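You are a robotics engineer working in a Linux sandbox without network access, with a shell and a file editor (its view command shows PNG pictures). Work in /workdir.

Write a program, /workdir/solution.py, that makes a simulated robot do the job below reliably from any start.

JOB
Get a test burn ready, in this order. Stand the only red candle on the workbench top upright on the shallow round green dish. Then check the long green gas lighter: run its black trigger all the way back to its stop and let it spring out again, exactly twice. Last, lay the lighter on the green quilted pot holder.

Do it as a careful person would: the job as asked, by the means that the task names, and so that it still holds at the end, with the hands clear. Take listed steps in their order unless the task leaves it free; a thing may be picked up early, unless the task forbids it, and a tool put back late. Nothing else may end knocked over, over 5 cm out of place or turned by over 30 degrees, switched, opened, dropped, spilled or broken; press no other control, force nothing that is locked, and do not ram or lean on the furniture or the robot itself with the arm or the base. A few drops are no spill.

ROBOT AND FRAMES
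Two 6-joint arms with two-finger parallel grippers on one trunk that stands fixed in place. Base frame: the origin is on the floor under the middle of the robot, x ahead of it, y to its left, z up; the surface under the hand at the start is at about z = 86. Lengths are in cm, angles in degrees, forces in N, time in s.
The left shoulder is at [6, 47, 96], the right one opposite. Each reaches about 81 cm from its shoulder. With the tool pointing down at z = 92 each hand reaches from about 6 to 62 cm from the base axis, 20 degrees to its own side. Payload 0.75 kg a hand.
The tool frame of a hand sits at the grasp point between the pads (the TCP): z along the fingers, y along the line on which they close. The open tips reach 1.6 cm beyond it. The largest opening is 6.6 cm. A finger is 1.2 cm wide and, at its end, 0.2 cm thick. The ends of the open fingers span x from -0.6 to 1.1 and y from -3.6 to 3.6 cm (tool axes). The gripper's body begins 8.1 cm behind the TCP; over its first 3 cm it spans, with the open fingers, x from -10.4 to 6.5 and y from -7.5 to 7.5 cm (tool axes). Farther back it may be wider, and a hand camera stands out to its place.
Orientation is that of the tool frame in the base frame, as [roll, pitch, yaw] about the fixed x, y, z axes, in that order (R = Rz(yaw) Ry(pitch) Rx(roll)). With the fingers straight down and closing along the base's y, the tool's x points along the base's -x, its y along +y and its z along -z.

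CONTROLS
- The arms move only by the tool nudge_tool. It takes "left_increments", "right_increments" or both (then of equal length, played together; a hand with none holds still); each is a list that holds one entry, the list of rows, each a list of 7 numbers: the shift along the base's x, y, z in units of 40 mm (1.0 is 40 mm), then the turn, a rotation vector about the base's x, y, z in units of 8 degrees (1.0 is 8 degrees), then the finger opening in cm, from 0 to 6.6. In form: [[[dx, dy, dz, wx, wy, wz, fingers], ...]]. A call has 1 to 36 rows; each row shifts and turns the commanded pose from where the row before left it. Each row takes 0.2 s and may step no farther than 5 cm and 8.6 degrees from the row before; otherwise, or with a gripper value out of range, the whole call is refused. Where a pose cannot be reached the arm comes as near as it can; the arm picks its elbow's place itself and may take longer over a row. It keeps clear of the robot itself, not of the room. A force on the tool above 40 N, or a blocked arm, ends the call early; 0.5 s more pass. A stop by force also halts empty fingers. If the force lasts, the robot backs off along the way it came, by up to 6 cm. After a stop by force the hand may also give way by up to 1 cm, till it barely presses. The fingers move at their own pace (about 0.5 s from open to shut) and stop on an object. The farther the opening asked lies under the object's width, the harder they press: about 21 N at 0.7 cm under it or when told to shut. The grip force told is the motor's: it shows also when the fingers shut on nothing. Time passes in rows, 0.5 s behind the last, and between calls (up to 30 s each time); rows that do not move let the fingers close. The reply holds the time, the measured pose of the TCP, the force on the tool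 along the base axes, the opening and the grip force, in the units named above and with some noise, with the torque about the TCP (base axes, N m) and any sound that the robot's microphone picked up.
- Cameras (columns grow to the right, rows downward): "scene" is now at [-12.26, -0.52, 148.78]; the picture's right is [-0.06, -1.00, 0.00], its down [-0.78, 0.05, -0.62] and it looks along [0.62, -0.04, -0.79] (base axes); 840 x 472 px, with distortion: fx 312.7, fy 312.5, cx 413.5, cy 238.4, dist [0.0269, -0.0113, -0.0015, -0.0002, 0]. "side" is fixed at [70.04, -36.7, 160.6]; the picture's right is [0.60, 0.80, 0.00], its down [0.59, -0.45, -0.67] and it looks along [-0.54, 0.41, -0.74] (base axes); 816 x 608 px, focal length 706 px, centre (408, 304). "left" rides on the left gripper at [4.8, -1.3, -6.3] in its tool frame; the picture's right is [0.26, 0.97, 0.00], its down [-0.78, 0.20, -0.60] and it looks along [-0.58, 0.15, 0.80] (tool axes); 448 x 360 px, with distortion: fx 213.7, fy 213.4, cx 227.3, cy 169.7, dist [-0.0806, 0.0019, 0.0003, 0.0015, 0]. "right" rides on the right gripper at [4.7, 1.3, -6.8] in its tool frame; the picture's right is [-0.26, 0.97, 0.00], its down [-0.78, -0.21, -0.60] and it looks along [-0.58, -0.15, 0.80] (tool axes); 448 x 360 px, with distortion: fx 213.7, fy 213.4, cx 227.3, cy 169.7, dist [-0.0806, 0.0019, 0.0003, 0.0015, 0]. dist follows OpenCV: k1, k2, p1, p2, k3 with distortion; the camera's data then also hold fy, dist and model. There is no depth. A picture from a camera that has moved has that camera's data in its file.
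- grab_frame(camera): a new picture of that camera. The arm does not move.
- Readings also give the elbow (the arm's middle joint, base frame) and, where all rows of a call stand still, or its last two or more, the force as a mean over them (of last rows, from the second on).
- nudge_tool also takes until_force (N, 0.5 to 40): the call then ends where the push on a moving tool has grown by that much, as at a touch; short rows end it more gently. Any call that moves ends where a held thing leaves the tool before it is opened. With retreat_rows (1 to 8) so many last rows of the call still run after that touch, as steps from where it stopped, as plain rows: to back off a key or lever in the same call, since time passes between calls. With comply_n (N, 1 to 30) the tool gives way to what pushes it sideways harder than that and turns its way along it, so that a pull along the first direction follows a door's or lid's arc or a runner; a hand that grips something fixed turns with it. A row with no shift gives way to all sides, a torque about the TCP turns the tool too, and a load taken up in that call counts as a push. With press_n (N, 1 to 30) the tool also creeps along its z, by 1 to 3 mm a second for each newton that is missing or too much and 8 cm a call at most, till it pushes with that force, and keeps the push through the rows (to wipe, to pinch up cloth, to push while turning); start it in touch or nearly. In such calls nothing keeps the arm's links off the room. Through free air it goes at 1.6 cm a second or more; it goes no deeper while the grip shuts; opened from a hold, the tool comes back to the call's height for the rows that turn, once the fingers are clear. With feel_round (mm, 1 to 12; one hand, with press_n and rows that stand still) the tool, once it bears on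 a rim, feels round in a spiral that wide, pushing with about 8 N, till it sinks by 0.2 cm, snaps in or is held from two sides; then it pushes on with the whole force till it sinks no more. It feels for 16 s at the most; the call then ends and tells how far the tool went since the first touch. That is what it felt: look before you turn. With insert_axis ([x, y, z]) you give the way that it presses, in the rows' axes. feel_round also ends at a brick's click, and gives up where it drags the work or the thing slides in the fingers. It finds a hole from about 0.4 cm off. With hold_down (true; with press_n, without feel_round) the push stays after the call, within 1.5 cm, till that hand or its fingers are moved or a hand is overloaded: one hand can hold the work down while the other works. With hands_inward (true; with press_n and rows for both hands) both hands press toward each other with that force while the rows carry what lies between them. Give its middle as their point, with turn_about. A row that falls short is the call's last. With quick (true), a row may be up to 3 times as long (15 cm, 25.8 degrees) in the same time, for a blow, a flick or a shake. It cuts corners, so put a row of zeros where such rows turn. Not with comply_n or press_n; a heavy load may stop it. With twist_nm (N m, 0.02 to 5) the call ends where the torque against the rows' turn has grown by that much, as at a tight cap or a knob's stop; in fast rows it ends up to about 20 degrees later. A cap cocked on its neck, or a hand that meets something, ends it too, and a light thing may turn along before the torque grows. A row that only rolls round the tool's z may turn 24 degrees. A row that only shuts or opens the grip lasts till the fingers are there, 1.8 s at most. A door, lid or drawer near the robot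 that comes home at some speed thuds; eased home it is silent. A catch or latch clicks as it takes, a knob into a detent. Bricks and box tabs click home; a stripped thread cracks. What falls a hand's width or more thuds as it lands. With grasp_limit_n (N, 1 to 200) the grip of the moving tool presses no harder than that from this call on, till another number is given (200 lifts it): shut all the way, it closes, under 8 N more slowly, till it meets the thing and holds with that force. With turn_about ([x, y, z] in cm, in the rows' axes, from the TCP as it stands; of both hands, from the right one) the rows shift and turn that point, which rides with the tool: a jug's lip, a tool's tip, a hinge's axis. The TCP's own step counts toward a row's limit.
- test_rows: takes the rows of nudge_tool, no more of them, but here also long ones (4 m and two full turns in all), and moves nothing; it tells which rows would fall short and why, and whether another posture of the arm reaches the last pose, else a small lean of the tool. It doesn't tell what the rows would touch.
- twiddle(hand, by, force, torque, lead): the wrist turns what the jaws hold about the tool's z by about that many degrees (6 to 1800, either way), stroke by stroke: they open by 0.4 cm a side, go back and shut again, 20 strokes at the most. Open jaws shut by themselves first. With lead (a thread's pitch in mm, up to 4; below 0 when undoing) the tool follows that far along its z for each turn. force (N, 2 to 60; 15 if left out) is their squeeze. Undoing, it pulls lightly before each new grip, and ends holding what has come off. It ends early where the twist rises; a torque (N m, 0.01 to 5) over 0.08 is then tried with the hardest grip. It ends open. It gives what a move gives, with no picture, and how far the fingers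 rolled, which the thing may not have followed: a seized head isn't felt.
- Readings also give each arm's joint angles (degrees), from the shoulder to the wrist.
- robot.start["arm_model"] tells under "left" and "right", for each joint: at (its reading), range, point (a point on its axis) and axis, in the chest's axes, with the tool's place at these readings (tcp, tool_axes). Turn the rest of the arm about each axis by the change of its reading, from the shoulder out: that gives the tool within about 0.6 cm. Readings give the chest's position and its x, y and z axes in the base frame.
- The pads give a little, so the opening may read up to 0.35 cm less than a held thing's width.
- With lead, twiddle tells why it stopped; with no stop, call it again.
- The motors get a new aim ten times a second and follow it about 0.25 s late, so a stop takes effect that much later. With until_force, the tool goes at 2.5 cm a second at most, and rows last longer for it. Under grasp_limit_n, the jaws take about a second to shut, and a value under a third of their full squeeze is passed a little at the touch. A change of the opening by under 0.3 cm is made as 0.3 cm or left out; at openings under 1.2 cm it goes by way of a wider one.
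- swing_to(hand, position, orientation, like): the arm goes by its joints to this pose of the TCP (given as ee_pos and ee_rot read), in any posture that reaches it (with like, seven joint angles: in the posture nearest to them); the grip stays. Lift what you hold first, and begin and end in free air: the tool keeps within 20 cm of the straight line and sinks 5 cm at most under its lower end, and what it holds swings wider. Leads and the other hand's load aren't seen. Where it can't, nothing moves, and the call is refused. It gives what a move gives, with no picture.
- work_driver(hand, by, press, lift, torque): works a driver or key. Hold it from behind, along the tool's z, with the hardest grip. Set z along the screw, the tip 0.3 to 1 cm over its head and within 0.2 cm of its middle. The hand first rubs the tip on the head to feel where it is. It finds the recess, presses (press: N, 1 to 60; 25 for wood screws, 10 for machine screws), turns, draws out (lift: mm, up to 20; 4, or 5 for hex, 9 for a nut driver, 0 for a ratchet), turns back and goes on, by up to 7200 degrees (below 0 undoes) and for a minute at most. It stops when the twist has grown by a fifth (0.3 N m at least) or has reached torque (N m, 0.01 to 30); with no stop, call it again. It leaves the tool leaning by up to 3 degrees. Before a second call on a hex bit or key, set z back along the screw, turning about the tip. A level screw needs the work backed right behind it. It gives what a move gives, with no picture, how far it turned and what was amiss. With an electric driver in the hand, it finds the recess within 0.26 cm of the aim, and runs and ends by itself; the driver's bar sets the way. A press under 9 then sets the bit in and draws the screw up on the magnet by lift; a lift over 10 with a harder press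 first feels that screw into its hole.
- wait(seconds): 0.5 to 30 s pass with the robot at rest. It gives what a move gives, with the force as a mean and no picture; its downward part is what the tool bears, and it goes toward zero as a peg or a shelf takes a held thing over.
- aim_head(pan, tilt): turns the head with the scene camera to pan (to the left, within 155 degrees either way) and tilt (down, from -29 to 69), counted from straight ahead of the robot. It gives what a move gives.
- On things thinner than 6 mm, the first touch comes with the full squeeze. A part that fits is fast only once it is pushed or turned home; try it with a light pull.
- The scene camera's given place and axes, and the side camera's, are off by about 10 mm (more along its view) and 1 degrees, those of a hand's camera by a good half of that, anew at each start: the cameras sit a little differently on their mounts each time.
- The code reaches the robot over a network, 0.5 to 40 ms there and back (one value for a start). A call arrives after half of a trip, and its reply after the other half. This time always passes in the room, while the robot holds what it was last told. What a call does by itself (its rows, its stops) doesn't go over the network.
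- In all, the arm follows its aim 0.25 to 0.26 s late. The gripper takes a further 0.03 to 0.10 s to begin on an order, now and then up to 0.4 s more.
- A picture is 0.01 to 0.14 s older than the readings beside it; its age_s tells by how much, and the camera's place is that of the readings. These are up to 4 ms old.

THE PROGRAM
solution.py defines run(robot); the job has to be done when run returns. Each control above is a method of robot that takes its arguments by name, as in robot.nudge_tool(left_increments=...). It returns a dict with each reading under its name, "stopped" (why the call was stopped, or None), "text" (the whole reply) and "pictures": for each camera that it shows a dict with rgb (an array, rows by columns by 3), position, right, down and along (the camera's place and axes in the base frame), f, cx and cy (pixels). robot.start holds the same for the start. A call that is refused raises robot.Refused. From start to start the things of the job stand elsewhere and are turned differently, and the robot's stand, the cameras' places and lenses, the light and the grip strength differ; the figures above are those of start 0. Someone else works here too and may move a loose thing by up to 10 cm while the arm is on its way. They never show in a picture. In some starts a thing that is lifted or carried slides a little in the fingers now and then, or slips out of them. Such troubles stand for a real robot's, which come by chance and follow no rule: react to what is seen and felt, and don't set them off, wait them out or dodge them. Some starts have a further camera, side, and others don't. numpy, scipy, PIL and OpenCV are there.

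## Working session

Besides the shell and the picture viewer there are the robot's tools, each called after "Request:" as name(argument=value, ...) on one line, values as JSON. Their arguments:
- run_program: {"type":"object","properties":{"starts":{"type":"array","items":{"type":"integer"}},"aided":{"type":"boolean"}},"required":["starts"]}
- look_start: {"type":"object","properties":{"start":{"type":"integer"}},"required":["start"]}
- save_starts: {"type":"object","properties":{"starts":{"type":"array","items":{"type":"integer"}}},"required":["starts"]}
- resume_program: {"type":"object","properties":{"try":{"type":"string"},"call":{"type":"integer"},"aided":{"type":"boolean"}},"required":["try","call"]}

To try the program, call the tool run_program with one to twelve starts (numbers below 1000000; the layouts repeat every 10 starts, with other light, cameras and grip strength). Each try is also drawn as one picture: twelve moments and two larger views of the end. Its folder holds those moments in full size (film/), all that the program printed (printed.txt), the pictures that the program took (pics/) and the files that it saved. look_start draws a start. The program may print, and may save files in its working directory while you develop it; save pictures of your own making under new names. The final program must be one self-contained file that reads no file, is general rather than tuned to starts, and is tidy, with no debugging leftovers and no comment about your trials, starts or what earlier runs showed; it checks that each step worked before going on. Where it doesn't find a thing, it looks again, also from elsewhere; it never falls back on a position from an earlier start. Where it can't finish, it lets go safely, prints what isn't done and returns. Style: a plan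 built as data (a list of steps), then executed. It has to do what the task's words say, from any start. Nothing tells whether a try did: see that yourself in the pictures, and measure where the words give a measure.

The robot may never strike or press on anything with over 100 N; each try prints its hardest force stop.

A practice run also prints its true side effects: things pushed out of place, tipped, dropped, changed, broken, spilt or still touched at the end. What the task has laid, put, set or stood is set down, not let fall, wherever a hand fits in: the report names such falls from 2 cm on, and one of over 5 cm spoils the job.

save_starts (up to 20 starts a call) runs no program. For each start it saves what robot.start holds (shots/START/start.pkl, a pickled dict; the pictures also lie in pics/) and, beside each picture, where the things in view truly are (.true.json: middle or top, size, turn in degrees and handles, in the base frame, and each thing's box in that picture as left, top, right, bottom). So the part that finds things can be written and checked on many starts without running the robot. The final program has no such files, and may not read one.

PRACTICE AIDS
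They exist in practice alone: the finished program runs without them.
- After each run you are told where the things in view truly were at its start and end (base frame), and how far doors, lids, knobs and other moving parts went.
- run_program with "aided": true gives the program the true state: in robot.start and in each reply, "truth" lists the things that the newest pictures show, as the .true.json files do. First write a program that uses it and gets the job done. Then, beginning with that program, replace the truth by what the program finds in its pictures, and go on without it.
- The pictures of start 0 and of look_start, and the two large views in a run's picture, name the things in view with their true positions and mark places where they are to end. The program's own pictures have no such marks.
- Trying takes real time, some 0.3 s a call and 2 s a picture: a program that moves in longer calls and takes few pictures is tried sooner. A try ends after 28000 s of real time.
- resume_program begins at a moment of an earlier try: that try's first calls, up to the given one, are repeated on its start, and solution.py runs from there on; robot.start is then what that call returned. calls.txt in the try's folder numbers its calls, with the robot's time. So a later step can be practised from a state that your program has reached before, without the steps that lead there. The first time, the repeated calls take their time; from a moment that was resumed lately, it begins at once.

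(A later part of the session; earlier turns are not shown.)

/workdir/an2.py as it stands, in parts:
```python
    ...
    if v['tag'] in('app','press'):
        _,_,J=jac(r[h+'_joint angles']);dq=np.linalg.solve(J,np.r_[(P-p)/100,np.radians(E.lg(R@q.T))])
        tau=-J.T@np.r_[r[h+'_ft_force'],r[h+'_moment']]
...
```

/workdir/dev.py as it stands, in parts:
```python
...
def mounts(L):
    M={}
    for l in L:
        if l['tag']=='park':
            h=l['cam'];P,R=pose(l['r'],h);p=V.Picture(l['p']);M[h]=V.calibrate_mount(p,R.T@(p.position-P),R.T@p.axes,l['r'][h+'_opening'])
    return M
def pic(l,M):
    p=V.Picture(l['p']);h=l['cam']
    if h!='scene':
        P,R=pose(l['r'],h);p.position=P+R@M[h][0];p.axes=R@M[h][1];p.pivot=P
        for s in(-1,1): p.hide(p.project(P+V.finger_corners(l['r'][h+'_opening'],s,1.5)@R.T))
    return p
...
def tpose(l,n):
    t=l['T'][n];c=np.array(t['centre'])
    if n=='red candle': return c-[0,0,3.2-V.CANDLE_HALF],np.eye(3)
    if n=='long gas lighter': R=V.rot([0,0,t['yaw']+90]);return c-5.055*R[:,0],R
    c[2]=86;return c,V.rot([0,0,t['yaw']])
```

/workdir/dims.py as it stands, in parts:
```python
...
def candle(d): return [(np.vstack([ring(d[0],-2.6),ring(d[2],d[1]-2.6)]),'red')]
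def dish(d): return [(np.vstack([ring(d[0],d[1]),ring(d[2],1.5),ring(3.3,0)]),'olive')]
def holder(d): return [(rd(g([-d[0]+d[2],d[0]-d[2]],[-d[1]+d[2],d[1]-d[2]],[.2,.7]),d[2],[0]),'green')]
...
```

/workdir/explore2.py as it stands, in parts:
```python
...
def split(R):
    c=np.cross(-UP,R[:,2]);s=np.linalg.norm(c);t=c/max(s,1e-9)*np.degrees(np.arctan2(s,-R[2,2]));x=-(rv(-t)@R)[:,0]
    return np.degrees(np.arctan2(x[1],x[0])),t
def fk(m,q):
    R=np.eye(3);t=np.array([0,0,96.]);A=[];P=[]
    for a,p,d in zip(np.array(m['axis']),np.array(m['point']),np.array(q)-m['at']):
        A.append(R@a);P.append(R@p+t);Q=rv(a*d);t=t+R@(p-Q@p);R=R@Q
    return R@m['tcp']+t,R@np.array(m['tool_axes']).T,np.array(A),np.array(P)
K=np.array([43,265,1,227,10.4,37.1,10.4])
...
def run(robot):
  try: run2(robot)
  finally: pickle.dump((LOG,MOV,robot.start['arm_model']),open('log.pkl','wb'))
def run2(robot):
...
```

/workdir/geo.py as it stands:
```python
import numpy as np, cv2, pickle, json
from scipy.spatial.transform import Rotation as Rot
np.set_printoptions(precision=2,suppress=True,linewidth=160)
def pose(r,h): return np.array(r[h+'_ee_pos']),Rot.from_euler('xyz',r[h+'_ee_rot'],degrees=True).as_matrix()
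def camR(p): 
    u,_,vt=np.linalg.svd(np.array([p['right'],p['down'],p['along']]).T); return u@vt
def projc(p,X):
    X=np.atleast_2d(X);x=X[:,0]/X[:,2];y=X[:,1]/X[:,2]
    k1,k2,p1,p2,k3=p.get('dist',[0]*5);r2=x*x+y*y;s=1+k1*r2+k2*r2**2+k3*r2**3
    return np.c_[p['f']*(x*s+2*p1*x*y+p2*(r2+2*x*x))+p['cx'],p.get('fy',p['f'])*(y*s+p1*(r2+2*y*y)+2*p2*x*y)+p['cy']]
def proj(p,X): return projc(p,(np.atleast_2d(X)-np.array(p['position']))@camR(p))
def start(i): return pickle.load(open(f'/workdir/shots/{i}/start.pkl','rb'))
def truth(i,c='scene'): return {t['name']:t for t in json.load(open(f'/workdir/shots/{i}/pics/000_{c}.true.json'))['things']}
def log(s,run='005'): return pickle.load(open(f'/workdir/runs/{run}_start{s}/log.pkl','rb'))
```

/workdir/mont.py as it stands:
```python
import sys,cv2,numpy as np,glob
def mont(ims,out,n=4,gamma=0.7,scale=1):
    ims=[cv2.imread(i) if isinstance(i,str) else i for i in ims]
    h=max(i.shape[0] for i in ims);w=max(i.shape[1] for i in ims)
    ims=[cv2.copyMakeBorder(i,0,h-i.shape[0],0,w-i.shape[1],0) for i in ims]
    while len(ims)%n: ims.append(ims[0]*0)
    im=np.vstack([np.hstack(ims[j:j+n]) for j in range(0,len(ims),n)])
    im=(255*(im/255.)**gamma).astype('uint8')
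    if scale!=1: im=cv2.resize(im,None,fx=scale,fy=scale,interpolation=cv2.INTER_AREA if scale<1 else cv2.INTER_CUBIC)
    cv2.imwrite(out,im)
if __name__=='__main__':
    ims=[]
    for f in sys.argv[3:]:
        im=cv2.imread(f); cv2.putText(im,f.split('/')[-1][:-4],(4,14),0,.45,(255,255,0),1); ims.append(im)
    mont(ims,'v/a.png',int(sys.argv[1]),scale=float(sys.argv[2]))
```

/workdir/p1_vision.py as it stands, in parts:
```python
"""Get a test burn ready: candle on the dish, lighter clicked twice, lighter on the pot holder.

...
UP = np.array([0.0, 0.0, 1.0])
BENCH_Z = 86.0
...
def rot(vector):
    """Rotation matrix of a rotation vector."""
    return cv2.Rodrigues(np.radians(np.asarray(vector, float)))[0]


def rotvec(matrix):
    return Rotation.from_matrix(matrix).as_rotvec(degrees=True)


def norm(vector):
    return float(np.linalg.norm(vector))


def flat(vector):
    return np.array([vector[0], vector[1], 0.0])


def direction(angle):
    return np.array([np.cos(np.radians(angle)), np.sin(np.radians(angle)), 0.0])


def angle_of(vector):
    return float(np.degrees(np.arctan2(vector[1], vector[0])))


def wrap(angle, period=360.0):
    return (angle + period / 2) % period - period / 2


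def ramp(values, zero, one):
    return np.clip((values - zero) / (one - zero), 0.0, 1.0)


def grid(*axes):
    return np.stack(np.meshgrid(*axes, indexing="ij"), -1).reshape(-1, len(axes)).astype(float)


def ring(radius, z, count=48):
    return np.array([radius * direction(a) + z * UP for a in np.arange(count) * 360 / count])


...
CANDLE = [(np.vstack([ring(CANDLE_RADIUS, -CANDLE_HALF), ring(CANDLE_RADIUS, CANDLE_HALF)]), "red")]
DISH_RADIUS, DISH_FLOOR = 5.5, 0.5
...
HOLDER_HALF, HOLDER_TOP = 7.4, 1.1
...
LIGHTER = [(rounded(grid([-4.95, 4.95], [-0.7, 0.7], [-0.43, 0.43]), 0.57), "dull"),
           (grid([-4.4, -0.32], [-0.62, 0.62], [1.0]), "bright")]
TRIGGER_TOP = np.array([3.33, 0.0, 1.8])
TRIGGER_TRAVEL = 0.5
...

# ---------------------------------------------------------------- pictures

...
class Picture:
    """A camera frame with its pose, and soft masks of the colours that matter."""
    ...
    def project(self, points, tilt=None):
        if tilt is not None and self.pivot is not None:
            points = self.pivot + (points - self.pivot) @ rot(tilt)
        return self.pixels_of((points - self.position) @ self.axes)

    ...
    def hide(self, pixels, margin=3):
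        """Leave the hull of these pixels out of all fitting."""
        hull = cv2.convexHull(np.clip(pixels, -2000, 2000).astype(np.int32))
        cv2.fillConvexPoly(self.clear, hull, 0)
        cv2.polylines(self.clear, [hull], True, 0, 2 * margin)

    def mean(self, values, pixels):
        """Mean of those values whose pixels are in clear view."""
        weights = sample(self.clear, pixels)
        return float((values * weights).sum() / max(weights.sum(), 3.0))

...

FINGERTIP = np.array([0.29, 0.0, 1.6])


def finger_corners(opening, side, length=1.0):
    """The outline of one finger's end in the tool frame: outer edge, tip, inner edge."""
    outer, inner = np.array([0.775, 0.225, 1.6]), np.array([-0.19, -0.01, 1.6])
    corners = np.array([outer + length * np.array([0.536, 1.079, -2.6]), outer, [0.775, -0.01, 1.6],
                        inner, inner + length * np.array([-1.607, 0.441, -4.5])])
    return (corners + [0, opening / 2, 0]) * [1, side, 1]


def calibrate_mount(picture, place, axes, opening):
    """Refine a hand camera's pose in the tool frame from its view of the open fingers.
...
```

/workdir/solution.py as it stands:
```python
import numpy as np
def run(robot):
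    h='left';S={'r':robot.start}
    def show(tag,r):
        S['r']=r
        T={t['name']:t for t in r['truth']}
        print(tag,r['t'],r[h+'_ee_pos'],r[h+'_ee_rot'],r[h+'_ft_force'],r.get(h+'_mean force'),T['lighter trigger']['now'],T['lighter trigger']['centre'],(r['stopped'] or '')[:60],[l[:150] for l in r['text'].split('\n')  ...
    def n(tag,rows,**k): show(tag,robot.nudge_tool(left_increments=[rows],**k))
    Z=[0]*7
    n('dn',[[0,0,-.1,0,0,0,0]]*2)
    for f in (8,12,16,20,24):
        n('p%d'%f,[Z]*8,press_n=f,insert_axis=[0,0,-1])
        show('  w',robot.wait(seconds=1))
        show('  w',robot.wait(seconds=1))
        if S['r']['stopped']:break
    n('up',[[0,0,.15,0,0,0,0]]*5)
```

View /workdir/v/a.png

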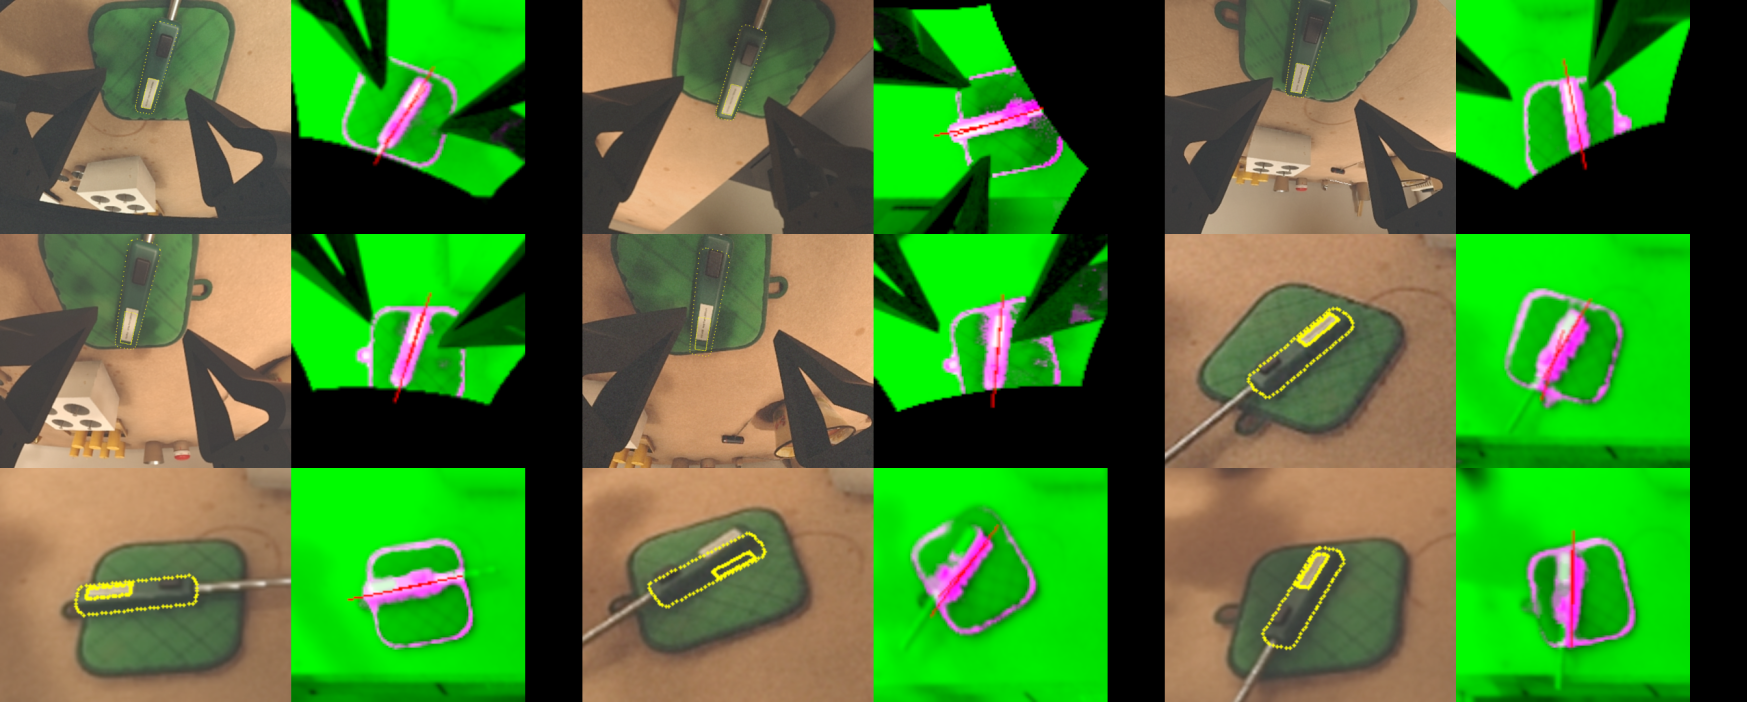

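```bash
cd /workdir && cat > p2_motion.py <<'E'


# ---------------------------------------------------------------- arms

OPEN = 6.6
STILL = (np.zeros(3), np.zeros(3))
HAND_LENGTH, ARM_LENGTH = 20.0, 60.6
JOINT_STIFFNESS = np.array([43, 265, 1, 227, 10.4, 37.1, 10.4])  # N m per radian
PARKED = {"left": (30.0, 66.0, 106.0), "right": (30.0, -60.0, 106.0)}
TRAVEL_Z = 101.0


class Trouble(Exception):
    """Something did not go as meant; the step may be tried again."""


def orient(heading, lean=0.0, toward=None):
    """Tool axes with the camera facing `heading` and the fingers leaning from straight down."""
    toward = heading if toward is None else toward
    upright = np.array([-direction(heading), direction(heading + 90), -UP]).T
    return rot(np.cross(direction(toward), UP) * lean) @ upright


def heading_and_lean(axes):
    """Split tool axes into a heading and the rotation vector of their lean."""
    swing = np.cross(-UP, axes[:, 2])
    lean = swing / max(norm(swing), 1e-9) * angle_between(-UP, axes[:, 2])
    return angle_of(-(rot(-lean) @ axes)[:, 0]), lean


class Arm:
    """One arm with its gripper and camera."""

    def __init__(self, robot, readings, side):
        self.robot, self.readings, self.side = robot, readings, side
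        self.model = {key: np.array(value) for key, value in robot.start["arm_model"][side].items()}
        self.shoulder = robot.start["chest position"] + self.model["point"][1]
        self.opening = OPEN
        self.mount, self.mount_quality = None, -1.0
        self.parked = False

    def read(self, name):
        return np.array(self.readings[f"{self.side}_{name}"], float)

    def pose(self):
        return self.read("ee_pos"), Rotation.from_euler("xyz", self.read("ee_rot"), degrees=True).as_matrix()

    def point(self, local):
        position, axes = self.pose()
        return position + axes @ local

    def bearing(self, point):
        return angle_of(point - self.shoulder)

    def roll(self, point, axes):
        return wrap(heading_and_lean(axes)[0] - self.bearing(point - HAND_LENGTH * axes[:, 2]))

    def holds_something(self):
        return self.opening == 0 and self.read("opening") > 0.6

    def strain(self, position, axes):
        """How awkward a tool pose is; infinite where the arm cannot work."""
        wrist = position - HAND_LENGTH * axes[:, 2] - self.shoulder
        reach, roll = norm(wrist), abs(self.roll(position, axes))
        if reach > ARM_LENGTH - 3 or roll > 160:
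            return np.inf
        slope = np.arcsin(wrist[2] / reach) - np.arccos(reach / ARM_LENGTH)
        bend = angle_between(direction(angle_of(wrist)) * np.cos(slope) + UP * np.sin(slope), axes[:, 2])
        excess = np.array([(reach - 50) / 1.5, (18 - norm(flat(wrist))) / 2, (roll - 135) / 6,
                           (25 - bend) / 5, (bend - 105) / 5])
        return np.inf if bend > 122 else float((np.maximum(excess, 0) ** 2).sum())

    def give(self, force):
        """Shift and turn of the commanded pose that make the fingertip push with a force."""
        turned, offset, axes, points = np.eye(3), np.zeros(3), [], []
        changes = self.read("joint angles") - self.model["at"]
        for axis, point, change in zip(self.model["axis"], self.model["point"], changes):
            axes.append(turned @ axis)
            points.append(turned @ point + offset)
            turned = turned @ rot(axis * change)
            offset = points[-1] - turned @ point
        tcp = turned @ self.model["tcp"] + offset
        tip = tcp + turned @ self.model["tool_axes"].T @ FINGERTIP
        bends = np.cross(axes, tip - points) / 100 @ force / JOINT_STIFFNESS
        return bends @ np.cross(axes, tcp - points), np.degrees(bends @ axes)

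    def play(self, steps, **options):
        """Send (shift, turn) steps; returns why they were stopped, if they were."""
        rows = [[float(v) for v in (*shift / 4, *turn / 8, self.opening)] for shift, turn in steps]
        held, self.parked = self.holds_something(), False
        for first in range(0, len(rows), 36):
            increments = {f"{self.side}_increments": [rows[first:first + 36]]}
            self.readings.update(self.robot.nudge_tool(**increments, **options))
            if held and not self.holds_something():
                raise Trouble("it slipped out of the fingers")
            if self.readings["stopped"]:
                break
        return self.readings["stopped"]

    def steps_to(self, position, axes, pace):
        """Steps along a straight line, turning the way round that the wrist allows."""
        here, now = self.pose()
        (heading, lean), (end_heading, end_lean) = heading_and_lean(now), heading_and_lean(axes)
        roughly = self.roll(position, axes) - self.roll(here, now) + self.bearing(position) - self.bearing(here)
        turn = roughly + wrap(end_heading - heading - roughly)
        count = int(np.ceil(max(1, norm(position - here) / pace, (abs(turn) + norm(end_lean - lean)) / 7.5)))
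        steps = []
        for share in np.arange(1, count + 1) / count:
            then = rot(lean + share * (end_lean - lean)) @ orient(heading + share * turn)
            steps.append(((position - here) / count, rotvec(then @ now.T)))
            now = then
        return steps

    def move(self, target, axes=None, local=(0, 0, 0), pace=1.5, within=0.4):
        """Bring a point of the tool to a target, making up for what the soft joints lag."""
        axes = self.pose()[1] if axes is None else axes
        stops = 0
        for attempt in range(12):
            if attempt >= 2 and norm(rotvec(axes @ self.pose()[1].T)) < 5:
                axes = self.pose()[1]
            stops += bool(self.play(self.steps_to(target - axes @ local, axes, pace)))
            miss = norm(target - self.point(local))
            if stops > 2 or (miss < within and not self.readings["stopped"]):
                break
        if miss > within + 1:
            raise Trouble(f"the {self.side} hand could not get there")

    def grip(self, opening):
        self.opening = opening
        self.play([STILL])

    def rise(self):
        position = self.pose()[0]
        if position[2] < TRAVEL_Z - 3:
            inward = 0.4 * (TRAVEL_Z - position[2]) * ramp(norm(position - self.shoulder), 40, 55)
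            self.move(flat(position) + TRAVEL_Z * UP - inward * direction(self.bearing(position)), within=3)

    def park(self):
        if not self.parked:
            self.rise()
            self.opening = OPEN
            self.move(np.array(PARKED[self.side]), orient(0), pace=3.5, within=4)
            self.parked = True
            if self.mount_quality < 0.8:
                self.picture()

    def set_down(self, gap, doubt):
        """Lower what is held, expected to land after `gap` give or take `doubt`, and ease off."""
        start = self.pose()[0]
        idle = 0.0
        for _ in range(int((gap + doubt + 5) / 0.3)):
            before = self.pose()[0]
            if self.play([(0.5 * flat(start - before) - 0.3 * UP, np.zeros(3))]):
                return
            height = self.pose()[0][2]
            idle = idle + 0.3 if before[2] - height < 0.1 else 0.0
            left = gap - (start[2] - height)
            bearing_down = self.read("ft_force")[2] > (15 if left < doubt else 26)
            if left < -doubt or (idle and bearing_down) or (idle > 1 and left < doubt):
                break
        self.play([(min(idle, 1.2) * UP, np.zeros(3))])

    def let_go(self):
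        """Open the fingers a little and draw them off whatever stands between them."""
        if self.holds_something():
            self.grip(min(OPEN, self.read("opening") + 2.4))
        position, axes = self.pose()
        if position[2] < TRAVEL_Z - 6:
            self.move(position - 2.5 * axes[:, 2] + 2.5 * UP, pace=1, within=2.5)

    def picture(self):
        """A hand camera picture with the fingers hidden; open fingers also calibrate the mount."""
        picture = Picture(self.robot.grab_frame(camera=self.side)["pictures"][self.side])
        position, axes = self.pose()
        opening = float(self.read("opening"))
        if self.mount_quality < 0.8 and self.opening == OPEN:
            *mount, quality = calibrate_mount(picture, (picture.position - position) @ axes,
                                              axes.T @ picture.axes, opening)
            if quality > self.mount_quality:
                self.mount, self.mount_quality = mount, quality
        picture.position, picture.axes = position + axes @ self.mount[0], axes @ self.mount[1]
        picture.pivot = position
        for side in (-1, 1):
            for part in (finger_corners(opening, side, 1.5), (KNUCKLE + [0, opening / 2, 0]) * [1, side, 1]):
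                picture.hide(picture.project(position + part @ axes.T))
        return picture


# ---------------------------------------------------------------- ways to handle the things

# `hold` is where the thing's origin lies in the tool frame. `turn` and `shift` take the thing to
# its rest, which is on its support if the grip is `final`, else on the bench for a new grip.
Grip = namedtuple("Grip", "cost arm axes hold turn shift final", defaults=(None,) * 6)
NO_GRIP = Grip(np.inf)
CARRY_HEIGHT = 3.8
PRESS_GAP = 0.7


class Candle:
    name, shape, long_axis, widths, opening = "red candle", CANDLE, 2, (3.0, 4.4), OPEN
    support, support_top, may_be_off = "green dish", DISH_FLOOR, 1.8
    find, find_support = staticmethod(find_candle), staticmethod(find_dish)

    @staticmethod
    def grips(candle, arm):
        """(cost, tool axes, hold) of each way to take it."""
        if candle.axes[2, 2] > 0.7:
            for aside, lean in grid([-20, 0, 20], range(16, 49, 4)):
                axes = orient(arm.bearing(candle.position) + aside, lean)
                yield (aside / 20) ** 2 + (lean / 12) ** 2, axes, np.array([0.25, 0, 0.8]) - 1.2 * UP @ axes
        else:
            for half_turn, lean in grid([0, 180], [-38, -25, -12, 0, 12, 24, 36, 48]):
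                yield (lean / 20) ** 2, orient(angle_of(candle.axes[:, 2]) + half_turn, lean), np.array([0.25, 0, 1.1])

    @staticmethod
    def rests(candle, dish):
        """(cost, turn, place) of each way to put it on its support."""
        upright = rot(90 * np.cross(candle.axes[:, 2], UP))
        for yaw in range(-180, 180, 15):
            yield (yaw / 60) ** 2, rot(UP * yaw) @ upright, dish.position


class Lighter:
    name, shape, long_axis, widths, opening = "lighter", LIGHTER, 0, (1.5, 3.2), 5.2
    support, support_top, may_be_off = "pot holder", HOLDER_TOP, 5.2
    find, find_support = staticmethod(find_lighter), staticmethod(find_holder)

    @staticmethod
    def grips(lighter, arm):
        """By the middle of the body, behind the trigger."""
        for half_turn, lean in grid([0, 180], range(-28, 41, 4)):
            axes = orient(angle_of(-lighter.axes[:, 0]) + half_turn, lean)
            depth = 0.3 - 0.3 * abs(direction(lean)[1])
            yield half_turn / 180 + (lean / 12) ** 2, axes, FINGERTIP + depth * UP @ axes

    @staticmethod
    def rests(lighter, holder):
        """Best along a diagonal, with the barrel kept away from the things at the back."""
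        for turn in range(-120, 121, 5):
            yaw = wrap(angle_of(lighter.axes[:, 0]) + turn)
            askew = abs(wrap(yaw - angle_of(holder.axes[:, 0]) - 45, 90))
            cost = (turn / 50) ** 2 + (askew / 15) ** 2 + (max(0, 75 - abs(yaw)) / 8) ** 2
            yield cost, rot(UP * turn), holder.position - (3.3 - askew / 30) * direction(yaw)


def cheapest(grips):
    return min(grips, key=lambda grip: grip.cost, default=NO_GRIP)


def resting_height(thing, axes):
    return -(thing.shape[0][0] @ axes.T)[:, 2].min()


def plan_carry(arms, thing, sighting, rests, final):
    """The easiest grip with which one hand takes a thing to one of the rests."""
    grips = []
    for arm in arms:
        for cost, axes, hold in thing.grips(sighting, arm):
            start = sighting.position - axes @ hold
            cost += arm.strain(start, axes)
            for extra, turn, place in rests if cost < np.inf else []:
                shift = flat(place - sighting.position)
                end = sighting.position + shift + CARRY_HEIGHT * UP - turn @ axes @ hold
                rolled = arm.roll(end, turn @ axes) - arm.roll(start, axes)
                if abs(rolled) < 180:
                    total = cost + extra + arm.strain(end, turn @ axes) + (rolled / 90) ** 2
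                    grips.append(Grip(total, arm, axes, hold, turn, shift, final))
    return cheapest(grips)


def plan_delivery(arms, thing, sighting, support):
    return plan_carry(arms, thing, sighting, list(thing.rests(sighting, support)), True)


def plan_relay(arms, thing, sighting, support, taken):
    """A grip that puts a thing on a free part of the bench, from where it can be delivered."""
    onward = angle_of(support.position - sighting.position)
    standing = sighting.axes[2, thing.long_axis] > 0.7
    grips = []
    for far, aside, yaw in grid([4, 10, 16, 22], [-40, 0, 40], [0] if standing else range(-135, 136, 45)):
        turn = rot(UP * yaw)
        moved = sighting._replace(position=sighting.position + far * direction(onward + aside),
                                  axes=turn @ sighting.axes)
        covered = footprint(thing, moved)
        room = np.linalg.norm(covered[:, None, :2] - taken[:, :2], axis=2).min()
        backward = covered[:, 0].max() - max(footprint(thing, sighting)[:, 0].max(), support.position[0])
        forward = min(sighting.position[0], support.position[0]) - moved.position[0]
        if room > 4 and backward < 1 and forward < 1:
            first = plan_carry(arms, thing, sighting, [((yaw / 60) ** 2, turn, moved.position)], False)
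            if first.cost < np.inf:
                second = plan_delivery(arms, thing, moved, support)
                grips.append(first._replace(cost=first.cost + 2 * second.cost + max(0, 10 - room) ** 2))
    return cheapest(grips)


def footprint(thing, sighting):
    """Points along a thing's long axis."""
    stations = np.linspace(-5, 15, 9) if thing is Lighter else np.linspace(-2, 2, 3)
    return sighting.position + np.outer(stations, sighting.axes[:, thing.long_axis])


def plan_press(arms, lighter):
    """The easiest pose with the shut fingertips just above the trigger."""
    spot = lighter.axes[:, 0] * TRIGGER_TOP[0] + (TRIGGER_TOP[2] + PRESS_GAP) * UP
    grips = []
    for arm in arms:
        for half_turn, lean in grid([0, 180], range(0, 46, 3)):
            axes = orient(angle_of(-lighter.axes[:, 0]) + half_turn, lean, arm.bearing(lighter.position + spot))
            hold = FINGERTIP - spot @ axes
            cost = half_turn / 60 + (lean / 12) ** 2 + arm.strain(lighter.position - axes @ hold, axes)
            grips.append(Grip(cost, arm, axes, hold))
    return cheapest(grips)


# ---------------------------------------------------------------- the work

HEAD_VIEWS = ((5, 52), (-20, 56), (30, 56), (5, 38))
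LOOKOUTS = (("right", (30, -22)), ("right", (30, 0)), ("left", (30, 12)), ("left", (30, 34)))


class Worker:
    """The robot's skills, and the checks of their results."""

    def __init__(self, robot):
        self.robot = robot
        self.readings = dict(robot.start)
        self.arms = [Arm(robot, self.readings, side) for side in ("left", "right")]
        self.head = None
        self.lighter = None
        self.strokes, self.short_strokes = 0, 0

    # Looking

    def park(self, but=None):
        for arm in self.arms:
            if arm is not but:
                arm.park()

    def head_picture(self, view=HEAD_VIEWS[0]):
        if view != self.head:
            self.readings.update(self.robot.aim_head(pan=view[0], tilt=view[1]))
            self.head = view
        return Picture(self.robot.grab_frame(camera="scene")["pictures"]["scene"])

    def views(self):
        """Pictures of the bench from one place after another."""
        self.park()
        for view in HEAD_VIEWS:
            yield self.head_picture(view)
        for side, place in LOOKOUTS:
            arm = next(arm for arm in self.arms if arm.side == side)
            self.park(but=arm)
            arm.move(np.array([*place, TRAVEL_Z + 5]), orient(0), pace=3, within=3)
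            yield arm.picture()

    def locate(self, find, name):
        for picture in self.views():
            sighting = find(picture)
            if sighting:
                return sighting
        raise Trouble(f"the {name} is nowhere to be seen")

    def taken_places(self, thing, support):
        """Points on the bench that a thing must not be put down on."""
        other = Lighter if thing is Candle else Candle
        sighting = other.find(next(self.views()))
        rim = support.position + np.vstack([ring(radius, 0, 12) for radius in (2, 6)])
        return np.vstack([rim, footprint(other, sighting)]) if sighting else rim

    def close_in(self, thing, sighting, plan, standoffs):
        """Go up to a thing look by look; plan anew whenever it is not as it was last seen."""
        for _ in range(6):
            grip = plan(sighting)
            if grip.cost == np.inf:
                raise Trouble(f"the {thing.name} is out of reach")
            arm, back = grip.arm, np.array([-0.2, 0, 1])
            self.park(but=arm)
            hover = sighting.position - grip.axes @ (grip.hold + standoffs[0] * back)
            if norm(hover - arm.pose()[0]) > 12 or norm(rotvec(grip.axes @ arm.pose()[1].T)) > 20:
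                arm.rise()
                arm.move(flat(hover) + max(hover[2], TRAVEL_Z - 2) * UP, grip.axes, pace=3, within=3)
            arm.opening = OPEN
            for standoff in standoffs:
                arm.move(sighting.position, grip.axes, grip.hold + standoff * back, within=0.2 + standoff / 10)
                seen = thing.find(arm.picture())
                if seen is None:
                    sighting = self.locate(thing.find, thing.name)
                    break
                was, now = sighting.axes[:, thing.long_axis], seen.axes[:, thing.long_axis]
                moved, sighting = norm(seen.position - sighting.position), seen
                if moved > 1 + 0.45 * standoff or angle_between(was, now) > 15:
                    break
                grip = grip._replace(axes=rot(UP * np.degrees(np.arcsin(np.cross(was, now)[2]))) @ grip.axes)
            else:
                return grip, sighting
        raise Trouble(f"the {thing.name} could not be made out from close by")

    # Moving things

    def put(self, thing):
        """Take a thing to its support, by way of the bench where one grip cannot do it."""
        for _ in range(3):
            support = self.locate(thing.find_support, thing.support)

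            def plan(sighting):
                grip = plan_delivery(self.arms, thing, sighting, support)
                if grip.cost < np.inf:
                    return grip
                return plan_relay(self.arms, thing, sighting, support, self.taken_places(thing, support))

            grip, sighting = self.close_in(thing, self.locate(thing.find, thing.name), plan, (11, 6, 3.2))
            self.pick_up(thing, grip, sighting)
            if grip.final:
                self.deliver(thing, grip, sighting, support)
                return
            self.put_on_bench(grip, sighting.position + grip.shift, grip.turn)
        raise Trouble(f"no grip takes the {thing.name} to the {thing.support}")

    def pick_up(self, thing, grip, sighting):
        arm = grip.arm
        arm.opening = thing.opening
        arm.move(sighting.position, grip.axes, grip.hold + [-0.5, 0, 2.5], within=0.3)
        arm.move(sighting.position, grip.axes, grip.hold, pace=0.8, within=0.2)
        seen = fit_shape(arm.picture(), thing.shape[:1], sighting.position, sighting.axes)
        if seen.quality < 0.4 or norm(flat(seen.position - sighting.position)) > 1.5:
            raise Trouble(f"the {thing.name} is no longer between the fingers")
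        arm.grip(0)
        if not thing.widths[0] < arm.read("opening") < thing.widths[1]:
            arm.grip(thing.opening)
            raise Trouble(f"the fingers did not close on the {thing.name}")
        arm.move(sighting.position + CARRY_HEIGHT * UP, grip.axes, grip.hold, pace=1, within=0.8)

    def put_on_bench(self, grip, place, turn):
        grip.arm.move(place + CARRY_HEIGHT * UP, turn @ grip.axes, grip.hold, within=0.8)
        grip.arm.set_down(grip.arm.point(grip.hold)[2] - place[2], 1.2)
        grip.arm.let_go()

    def deliver(self, thing, grip, origin, support):
        """Carry a thing over its support, aim with the hand camera and set it down."""
        arm, hold = grip.arm, grip.hold
        axes, in_hand = grip.turn @ grip.axes, grip.axes.T @ origin.axes
        offset = flat(origin.position + grip.shift - support.position)
        offset[2] = thing.support_top + resting_height(thing, axes @ in_hand)
        bench = origin.position[2] - resting_height(thing, origin.axes)
        place = flat(support.position) + min(bench, BENCH_Z + 0.8) * UP + offset
        high, low = CARRY_HEIGHT - thing.support_top, 1.6
        gap = high
        for _ in range(8):
            arm.move(place + gap * UP, axes, hold, within=0.8 if gap == high else 0.3)
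            picture = arm.picture()
            position, now = arm.pose()
            held = fit_shape(picture, thing.shape[:1], arm.point(hold), now @ in_hand, free_tilt=6)
            if held.quality > 0.6 and norm(held.position - arm.point(hold)) < 2.5:
                hold = (held.position - position) @ rot(held.tilt) @ now
            picture.hide_shape(thing.shape, held)
            support = thing.find_support(picture)
            glimpse = support or thing.find_support(self.head_picture())
            if glimpse is None:
                break
            place = glimpse.position + offset
            miss = norm(flat(place - arm.point(hold)))
            if support and gap == low and miss < 0.7:
                arm.set_down(arm.point(hold)[2] - place[2], 0.6)
                arm.let_go()
                return
            if gap == low and miss > 2.5:
                arm.move(position + (high - low) * UP, within=0.8)
            gap = low if support and miss <= 2.5 else high
        self.put_on_bench(grip, origin.position, np.eye(3))
        raise Trouble(f"the {thing.support} could not be made out from above")

    def is_in_place(self, thing):
        """Whether a thing rests on the middle of its support, as seen by a hand above it or the head."""
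        def pictures():
            for arm in self.arms:
                if not arm.parked:
                    position, axes = arm.pose()
                    arm.opening = OPEN
                    arm.move(position + axes @ [2, 0, -6] + UP, within=2.5)
                    yield arm.picture()
            yield from self.views()

        for picture in pictures():
            sighting = thing.find(picture)
            if sighting:
                picture.hide_shape(thing.shape, sighting)
                support = thing.find_support(picture)
                if support:
                    return (norm(flat(sighting.position - support.position)) < thing.may_be_off
                            and (thing is Lighter or sighting.axes[2, 2] > 0.7))
        return False

    # The trigger

    def work_trigger(self, count):
        """Make the stroke of this number, unless its click has been heard already."""
        if self.strokes >= count:
            return
        lighter, self.lighter = self.lighter or self.locate(find_lighter, Lighter.name), None
        grip, lighter = self.close_in(Lighter, lighter, lambda seen: plan_press(self.arms, seen), (10, 5, 2, 0.3))
        if lighter.axes[2, 2] < 0.7:
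            raise Trouble("the trigger does not face up")
        above = lighter.position + lighter.axes @ TRIGGER_TOP + PRESS_GAP * UP
        true_tip = grip.axes.T @ rot(lighter.tilt) @ grip.axes @ FINGERTIP
        grip.arm.move(above, local=true_tip, within=0.1)
        grip.arm.grip(0)
        self.stroke(grip.arm)
        self.lighter = lighter

    def stroke(self, arm):
        """Push ever harder until the trigger has clicked and sinks no more, then lift clear of it."""
        start, axes = arm.point(FINGERTIP), arm.pose()[1]
        force, depth, click_force, at_stop, stopped = 0, 0.0, None, False, None
        while force < 30 and depth < PRESS_GAP + TRIGGER_TRAVEL + 0.5 and not (at_stop or stopped):
            more = 4 if force < 12 else 3
            force += more
            shift, turn = arm.give(-more * UP)
            sideways = flat(shift + start - arm.point(FINGERTIP))
            stopped = arm.play([(sideways / 3, turn / 3)] * 3 + [STILL] * 4, press_n=force, insert_axis=[0, 0, -1])
            sunk = start[2] - arm.point(FINGERTIP)[2] - depth
            depth += sunk
            if click_force is None and "heard: click" in self.readings["text"]:
                click_force = force
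                self.strokes += 1
            at_stop = click_force is not None and force > 1.3 * click_force and sunk < 0.025
        self.short_strokes += click_force is not None and not at_stop and force < 1.6 * click_force
        if not stopped:
            shift, turn = arm.give(force * UP)
            arm.play([(shift / 4, turn / 4)] * 4 + [(0.8 * UP, np.zeros(3))] * 3)
        arm.move(start + 2 * UP, axes, FINGERTIP, pace=0.8, within=1.2)

    def has_stroked(self, count):
        return self.strokes >= count

    # Ending

    def make_safe(self):
        """Set down whatever is still held and take the hands away."""
        for arm in self.arms:
            try:
                if arm.holds_something():
                    arm.set_down(CARRY_HEIGHT, 1.5)
                arm.let_go()
                arm.park()
            except (Trouble, self.robot.Refused) as trouble:
                print(f"The {arm.side} hand is not clear: {trouble}")

    def finish(self, things):
        """Take the hands away and put back whatever has left its place."""
        self.park()
        for thing in things:
            if not self.is_in_place(thing):
                self.put(thing)
            self.park()

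    def is_finished(self, things):
        finished = all(self.is_in_place(thing) for thing in things)
        self.park()
        return finished


# ---------------------------------------------------------------- the plan

Step = namedtuple("Step", "words action check subject tries")
PLAN = [
    Step("stand the red candle on the dish", Worker.put, Worker.is_in_place, Candle, 6),
    Step("work the trigger the first time", Worker.work_trigger, Worker.has_stroked, 1, 4),
    Step("work the trigger the second time", Worker.work_trigger, Worker.has_stroked, 2, 4),
    Step("lay the lighter on the pot holder", Worker.put, Worker.is_in_place, Lighter, 6),
    Step("leave both in place with the hands clear", Worker.finish, Worker.is_finished, (Candle, Lighter), 2),
]


def carry_out(worker, step):
    """Try a step until its check passes."""
    for _ in range(step.tries):
        try:
            step.action(worker, step.subject)
            if step.check(worker, step.subject):
                return True
            raise Trouble("the check did not pass")
        except (Trouble, worker.robot.Refused) as trouble:
            print(f"Trying to {step.words}: {trouble}")
            worker.make_safe()
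    return False


def run(robot):
    worker = Worker(robot)
    for index, step in enumerate(PLAN):
        if not carry_out(worker, step):
            print("Not done: " + "; ".join(later.words for later in PLAN[index:]))
            return
    if worker.short_strokes:
        print("Not sure: the trigger clicked twice, but its stop was not felt each time.")
    else:
        print("Done.")
E
python3 - <<'E'
s=open('p1_vision.py').read()
s=s.replace('''def wrap(angle''','''def angle_between(first, second):
    return float(np.degrees(np.arctan2(norm(np.cross(first, second)), first @ second)))


def wrap(angle''')
s=s.replace('''    def mean(self, values''','''    def hide_shape(self, shape, sighting):
        self.hide(self.project(sighting.position + shape[0][0] @ sighting.axes.T, sighting.tilt), 2)

    def mean(self, values''')
s=s.replace('''FINGERTIP = np.array([0.29, 0.0, 1.6])
''','''FINGERTIP = np.array([0.29, 0.0, 1.6])
KNUCKLE = grid([-3.0, 1.7], [0.3, 3.6], [-4.5, -2.3])
''')
open('p1_vision.py','w').write(s)
E
cat > shim.py <<'E'


# ================= development shim (not part of the final file)
import pickle, traceback, time
_LOG=[];_OUT=[];_T={};_S={'r':None,'max':0}
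def _p(*a): _OUT.append(' '.join(str(np.round(x,2).tolist()) if isinstance(x,(np.ndarray,float,np.floating)) else str(x) for x in a))
class _Robot:
    def __init__(s,r): s._r=r;s.start=r.start;s.Refused=r.Refused;s._u(r.start)
    def _u(s,r):
        for t in r.get('truth',[]): _T[t['name']]=t
        if 'left_ee_pos' in r: _S['r']={k:v for k,v in r.items() if k not in('truth','pictures','arm_model')}
    def __getattr__(s,n):
        def f(**k):
            _S['n']=_S.get('n',0)+1
            r=getattr(s._r,n)(**k);s._u(r)
            st=[x.name for x in traceback.extract_stack()]
            tag='/'.join(x for x in st if x in('park','locate','close_in','pick_up','deliver','put_on_bench','set_down','let_go','is_in_place','stroke','make_safe','grip','finish')) or 'aim'
            if n=='grab_frame': _LOG.append(dict(tag=tag,cam=k['camera'],p=r['pictures'][k['camera']],r=_S['r'],T=dict(_T)));_p(_S['n'],'PIC',len(_LOG)-1,tag,k['camera'])
            elif n=='nudge_tool':
                h='left' if 'left_increments' in k else 'right';x=[]
                if _T:
                    t=_T.get('red candle' if _S.get('step',0)==0 else 'long gas lighter',{});x=[t.get('centre'),t.get('yaw'),t.get('tilt'),_T.get('lighter trigger',{}).get('now')]
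                _p(_S['n'],tag,h[0],len(k[h+'_increments'][0]),k.get('press_n',''),r[h+'_ee_pos'],r[h+'_ee_rot'],r[h+'_ft_force'],r[h+'_opening'],'|',*x,'STOP '+r['stopped'][:90] if r['stopped'] else '',*[l for l in r['text'].split('\n') if 'heard' in l])
            return r
        return f
def _wrapfind(f,name):
    def g(p):
        s=f(p);t=_T.get(name)
        _LOG[-1].setdefault('found',{})[name]=tuple(s) if s else None
        c=None
        if t:
            c=np.array(t['centre'],float)
            if name=='long gas lighter': c=c-5.055*direction(t['yaw']+90)
            elif name=='red candle': c[2]-=.6*(t['tilt']<45)
            else: c[2]=86
        _p('   FIND',name,*(('q',s.quality,s.position,'x',s.axes[:,0],'z',s.axes[:,2],'tilt',s.tilt[:2],'err',s.position-c if t else '') if s else ('NONE',c)))
        return s
    return g
find_candle=_wrapfind(find_candle,'red candle');find_dish=_wrapfind(find_dish,'candle dish');find_holder=_wrapfind(find_holder,'pot holder');find_lighter=_wrapfind(find_lighter,'long gas lighter')
Candle.find=staticmethod(find_candle);Candle.find_support=staticmethod(find_dish);Lighter.find=staticmethod(find_lighter);Lighter.find_support=staticmethod(find_holder)
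_fit=fit_shape
def fit_shape(p,sh,pos,ax,**k):
    s=_fit(p,sh,pos,ax,**k)
    if not traceback.extract_stack()[-2].name.startswith(('find','<')): _p('   FIT q',s.quality,s.position-pos,s.tilt[:2])
    return s
_ci=Worker.close_in
def _close_in(self,thing,s,plan,so):
    def pl(x):
        g=plan(x)
        if g.arm: _p('   PLAN',thing.name,g.cost,g.arm.side,'head',heading_and_lean(g.axes)[0],'lean',norm(heading_and_lean(g.axes)[1]),'roll',g.arm.roll(x.position,g.axes),'turn',rotvec(g.turn) if g.turn is not None else '',g.shift,g.final)
        return g
    return _ci(self,thing,s,pl,so)
Worker.close_in=_close_in
_co=carry_out
def carry_out(w,st):
    _S['step']=0 if st.subject is Candle else 1;_S['w']=w;_p('STEP',st.words);return _co(w,st)
_run=run
def run(robot):
    r=_Robot(robot)
    try:
        if '_before' in globals(): r=_before(r)
        _run(r)
    finally:
        w=_S.get('w');M={a.side:a.mount for a in w.arms} if w else {}
        if w: _p('MOUNT',[a.mount_quality for a in w.arms])
        open('out.txt','w').write('\n'.join(_OUT)+'\n');pickle.dump((_LOG,M,None),open('log.pkl','wb'))
E
cat > build.sh <<'E'
#!/bin/bash
cd /workdir; cat p1_vision.py p2_motion.py "$@" > solution.py; python3 -c "import solution"
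E
chmod +x build.sh; ./build.sh shim.py
cat > t3.py <<'E'
from dev import *
ims=[]
for s,tags in ((0,('shut','lheld','lighter','held')),(4,('shut','lheld','lighter','held'))):
    L,_,A=log(s);M=mounts(L)
    for t in tags:
        l=[l for l in L if l['tag']==t][0];p=pic(l,M);h=l['cam'];P,R=pose(l['r'],h)
        for sd in(-1,1): p.hide(p.project(P+((V.KNUCKLE+[0,l['r'][h+'_opening']/2,0])*[1,sd,1])@R.T))
        a=l['p']['rgb'][:,:,::-1].copy();a[...,0]+=(60*(1-p.clear)).astype('uint8');ims.append(a)
mont(ims,'v/a.png',4,gamma=.6,scale=.7)
E
python3 t3.py
```

```text
(no output)
```

View /workdir/v/a.png

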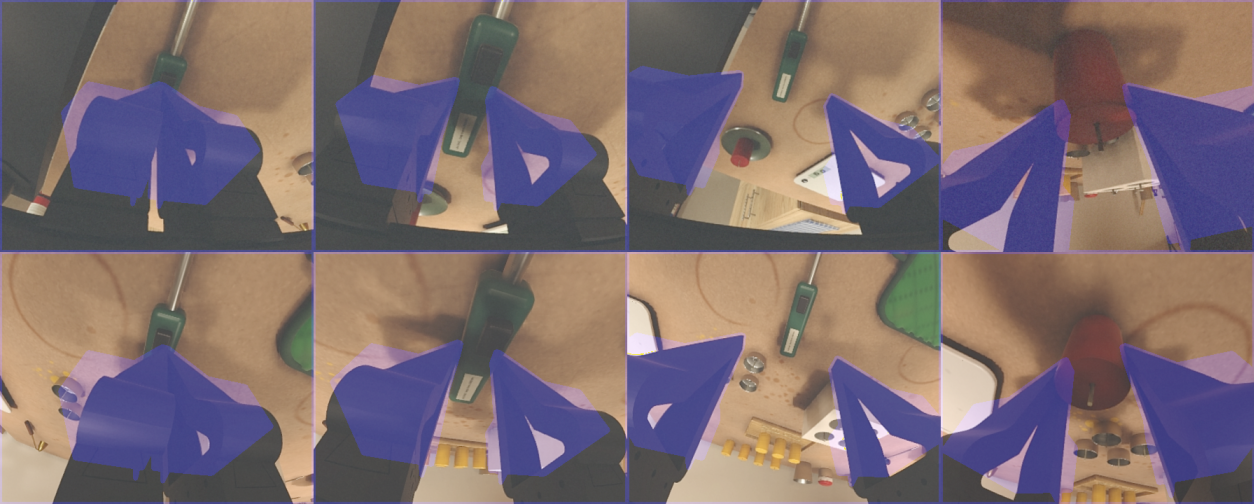

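```bash
cd /workdir && sed -i 's/KNUCKLE = grid(\[-3.0, 1.7\], \[0.3, 3.6\]/KNUCKLE = grid([-3.0, 1.5], [0.5, 3.6]/' p1_vision.py && ./build.sh shim.py
```

```text
(no output)
```

Request:
run_program(starts=[7], aided=true)

```text
start 7: the program ran to its end; ended at 139 s after 127 calls; force stops 0; side effects: none; picture: runs/007_start7/film.png
truly, at the start (base frame, cm): red candle middle [48.3, -2.6, 89.2], turned 32.0 degrees; candle dish middle [34.7, -17.4, 86.8], turned -122.0 degrees; lighter trigger middle [32.7, 2.1, 88.4], slid to -0.0 (shut 0.0, open 0.5); long gas lighter middle [32.2, 3.7, 87.0], turned 18.0 degrees; pot holder middle [44.2, 42.4, 86.6], turned -3.0 degrees; kitchen scale tare button middle [54.1, -23.0, 87.9], slid to -0.0 (shut 0.0, open 0.2); wicked tealight cup middle [56.5, 10.5, 87.3], turned -90.0 degrees; wicked tealight cup middle [56.9, 4.7, 87.3], turned -90.0 degrees; nail middle [57.7, 25.2, 90.2], turned -90.0 degrees; second mould cavity middle [57.7, 25.2, 87.1], slid to -0.0 (shut 0.0, open 0.0); nail middle [57.7, 30.8, 90.2], turned -90.0 degrees; packing drawer middle [48.2, 9.9, 73.1], slid to 0.0 (shut 0.0, open 38.0); first mould cavity middle [57.7, 30.8, 87.1], slid to -0.0 (shut 0.0, open 0.0); silicone candle mould middle [60.5, 28.0, 89.4], turned -90.0 degrees; wicked tealight cup middle [62.7, 10.5, 87.3], turned -90.0 degrees; kitchen scale middle [63.0, -18.0, 86.9], turned -93.0 degrees
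truly, at the end (base frame, cm): red candle middle [33.6, -18.4, 89.7], turned 32.0 degrees; candle dish middle [34.7, -17.4, 86.8], turned -122.0 degrees; lighter trigger middle [32.7, 2.1, 88.4], slid to -0.0 (shut 0.0, open 0.5); long gas lighter middle [32.2, 3.7, 87.0], turned 18.0 degrees; pot holder middle [44.2, 42.4, 86.6], turned -3.0 degrees; enamel saucepan middle [65.6, 74.5, 90.4], turned 52.0 degrees; tool drawer middle [48.2, 69.7, 73.1], slid to 0.0 (shut 0.0, open 38.0)
truly, parts that move: lighter trigger slides from 0 (shut) to 5 (open) mm: -0 at the start, -0 to -0 on the way, -0 at the end; kitchen scale tare button slides from 0 (shut) to 2 (open) mm: -0 at the start, -0 to -0 on the way, -0 at the end; second mould cavity slides from 0 (shut) to 0 (open) mm: -0 at the start, -0 to -0 on the way, -0 at the end; packing drawer slides from 0 (shut) to 380 (open) mm: 0 at the start, 0 to 0 on the way, 0 at the end; first mould cavity slides from 0 (shut) to 0 (open) mm: -0 at the start, -0 to -0 on the way, -0 at the end; tool drawer slides from 0 (shut) to 380 (open) mm: 0 at the start, 0 to 0 on the way, 0 at the end
Trying to work the trigger the first time: it slipped out of the fingers
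Trying to work the trigger the first time: it slipped out of the fingers
Trying to work the trigger the first time: it slipped out of the fingers
Trying to work the trigger the first time: it slipped out of the fingers
Not done: work the trigger the first time; work the trigger the second time; lay the lighter on the pot holder; leave both in place with the hands clear
```

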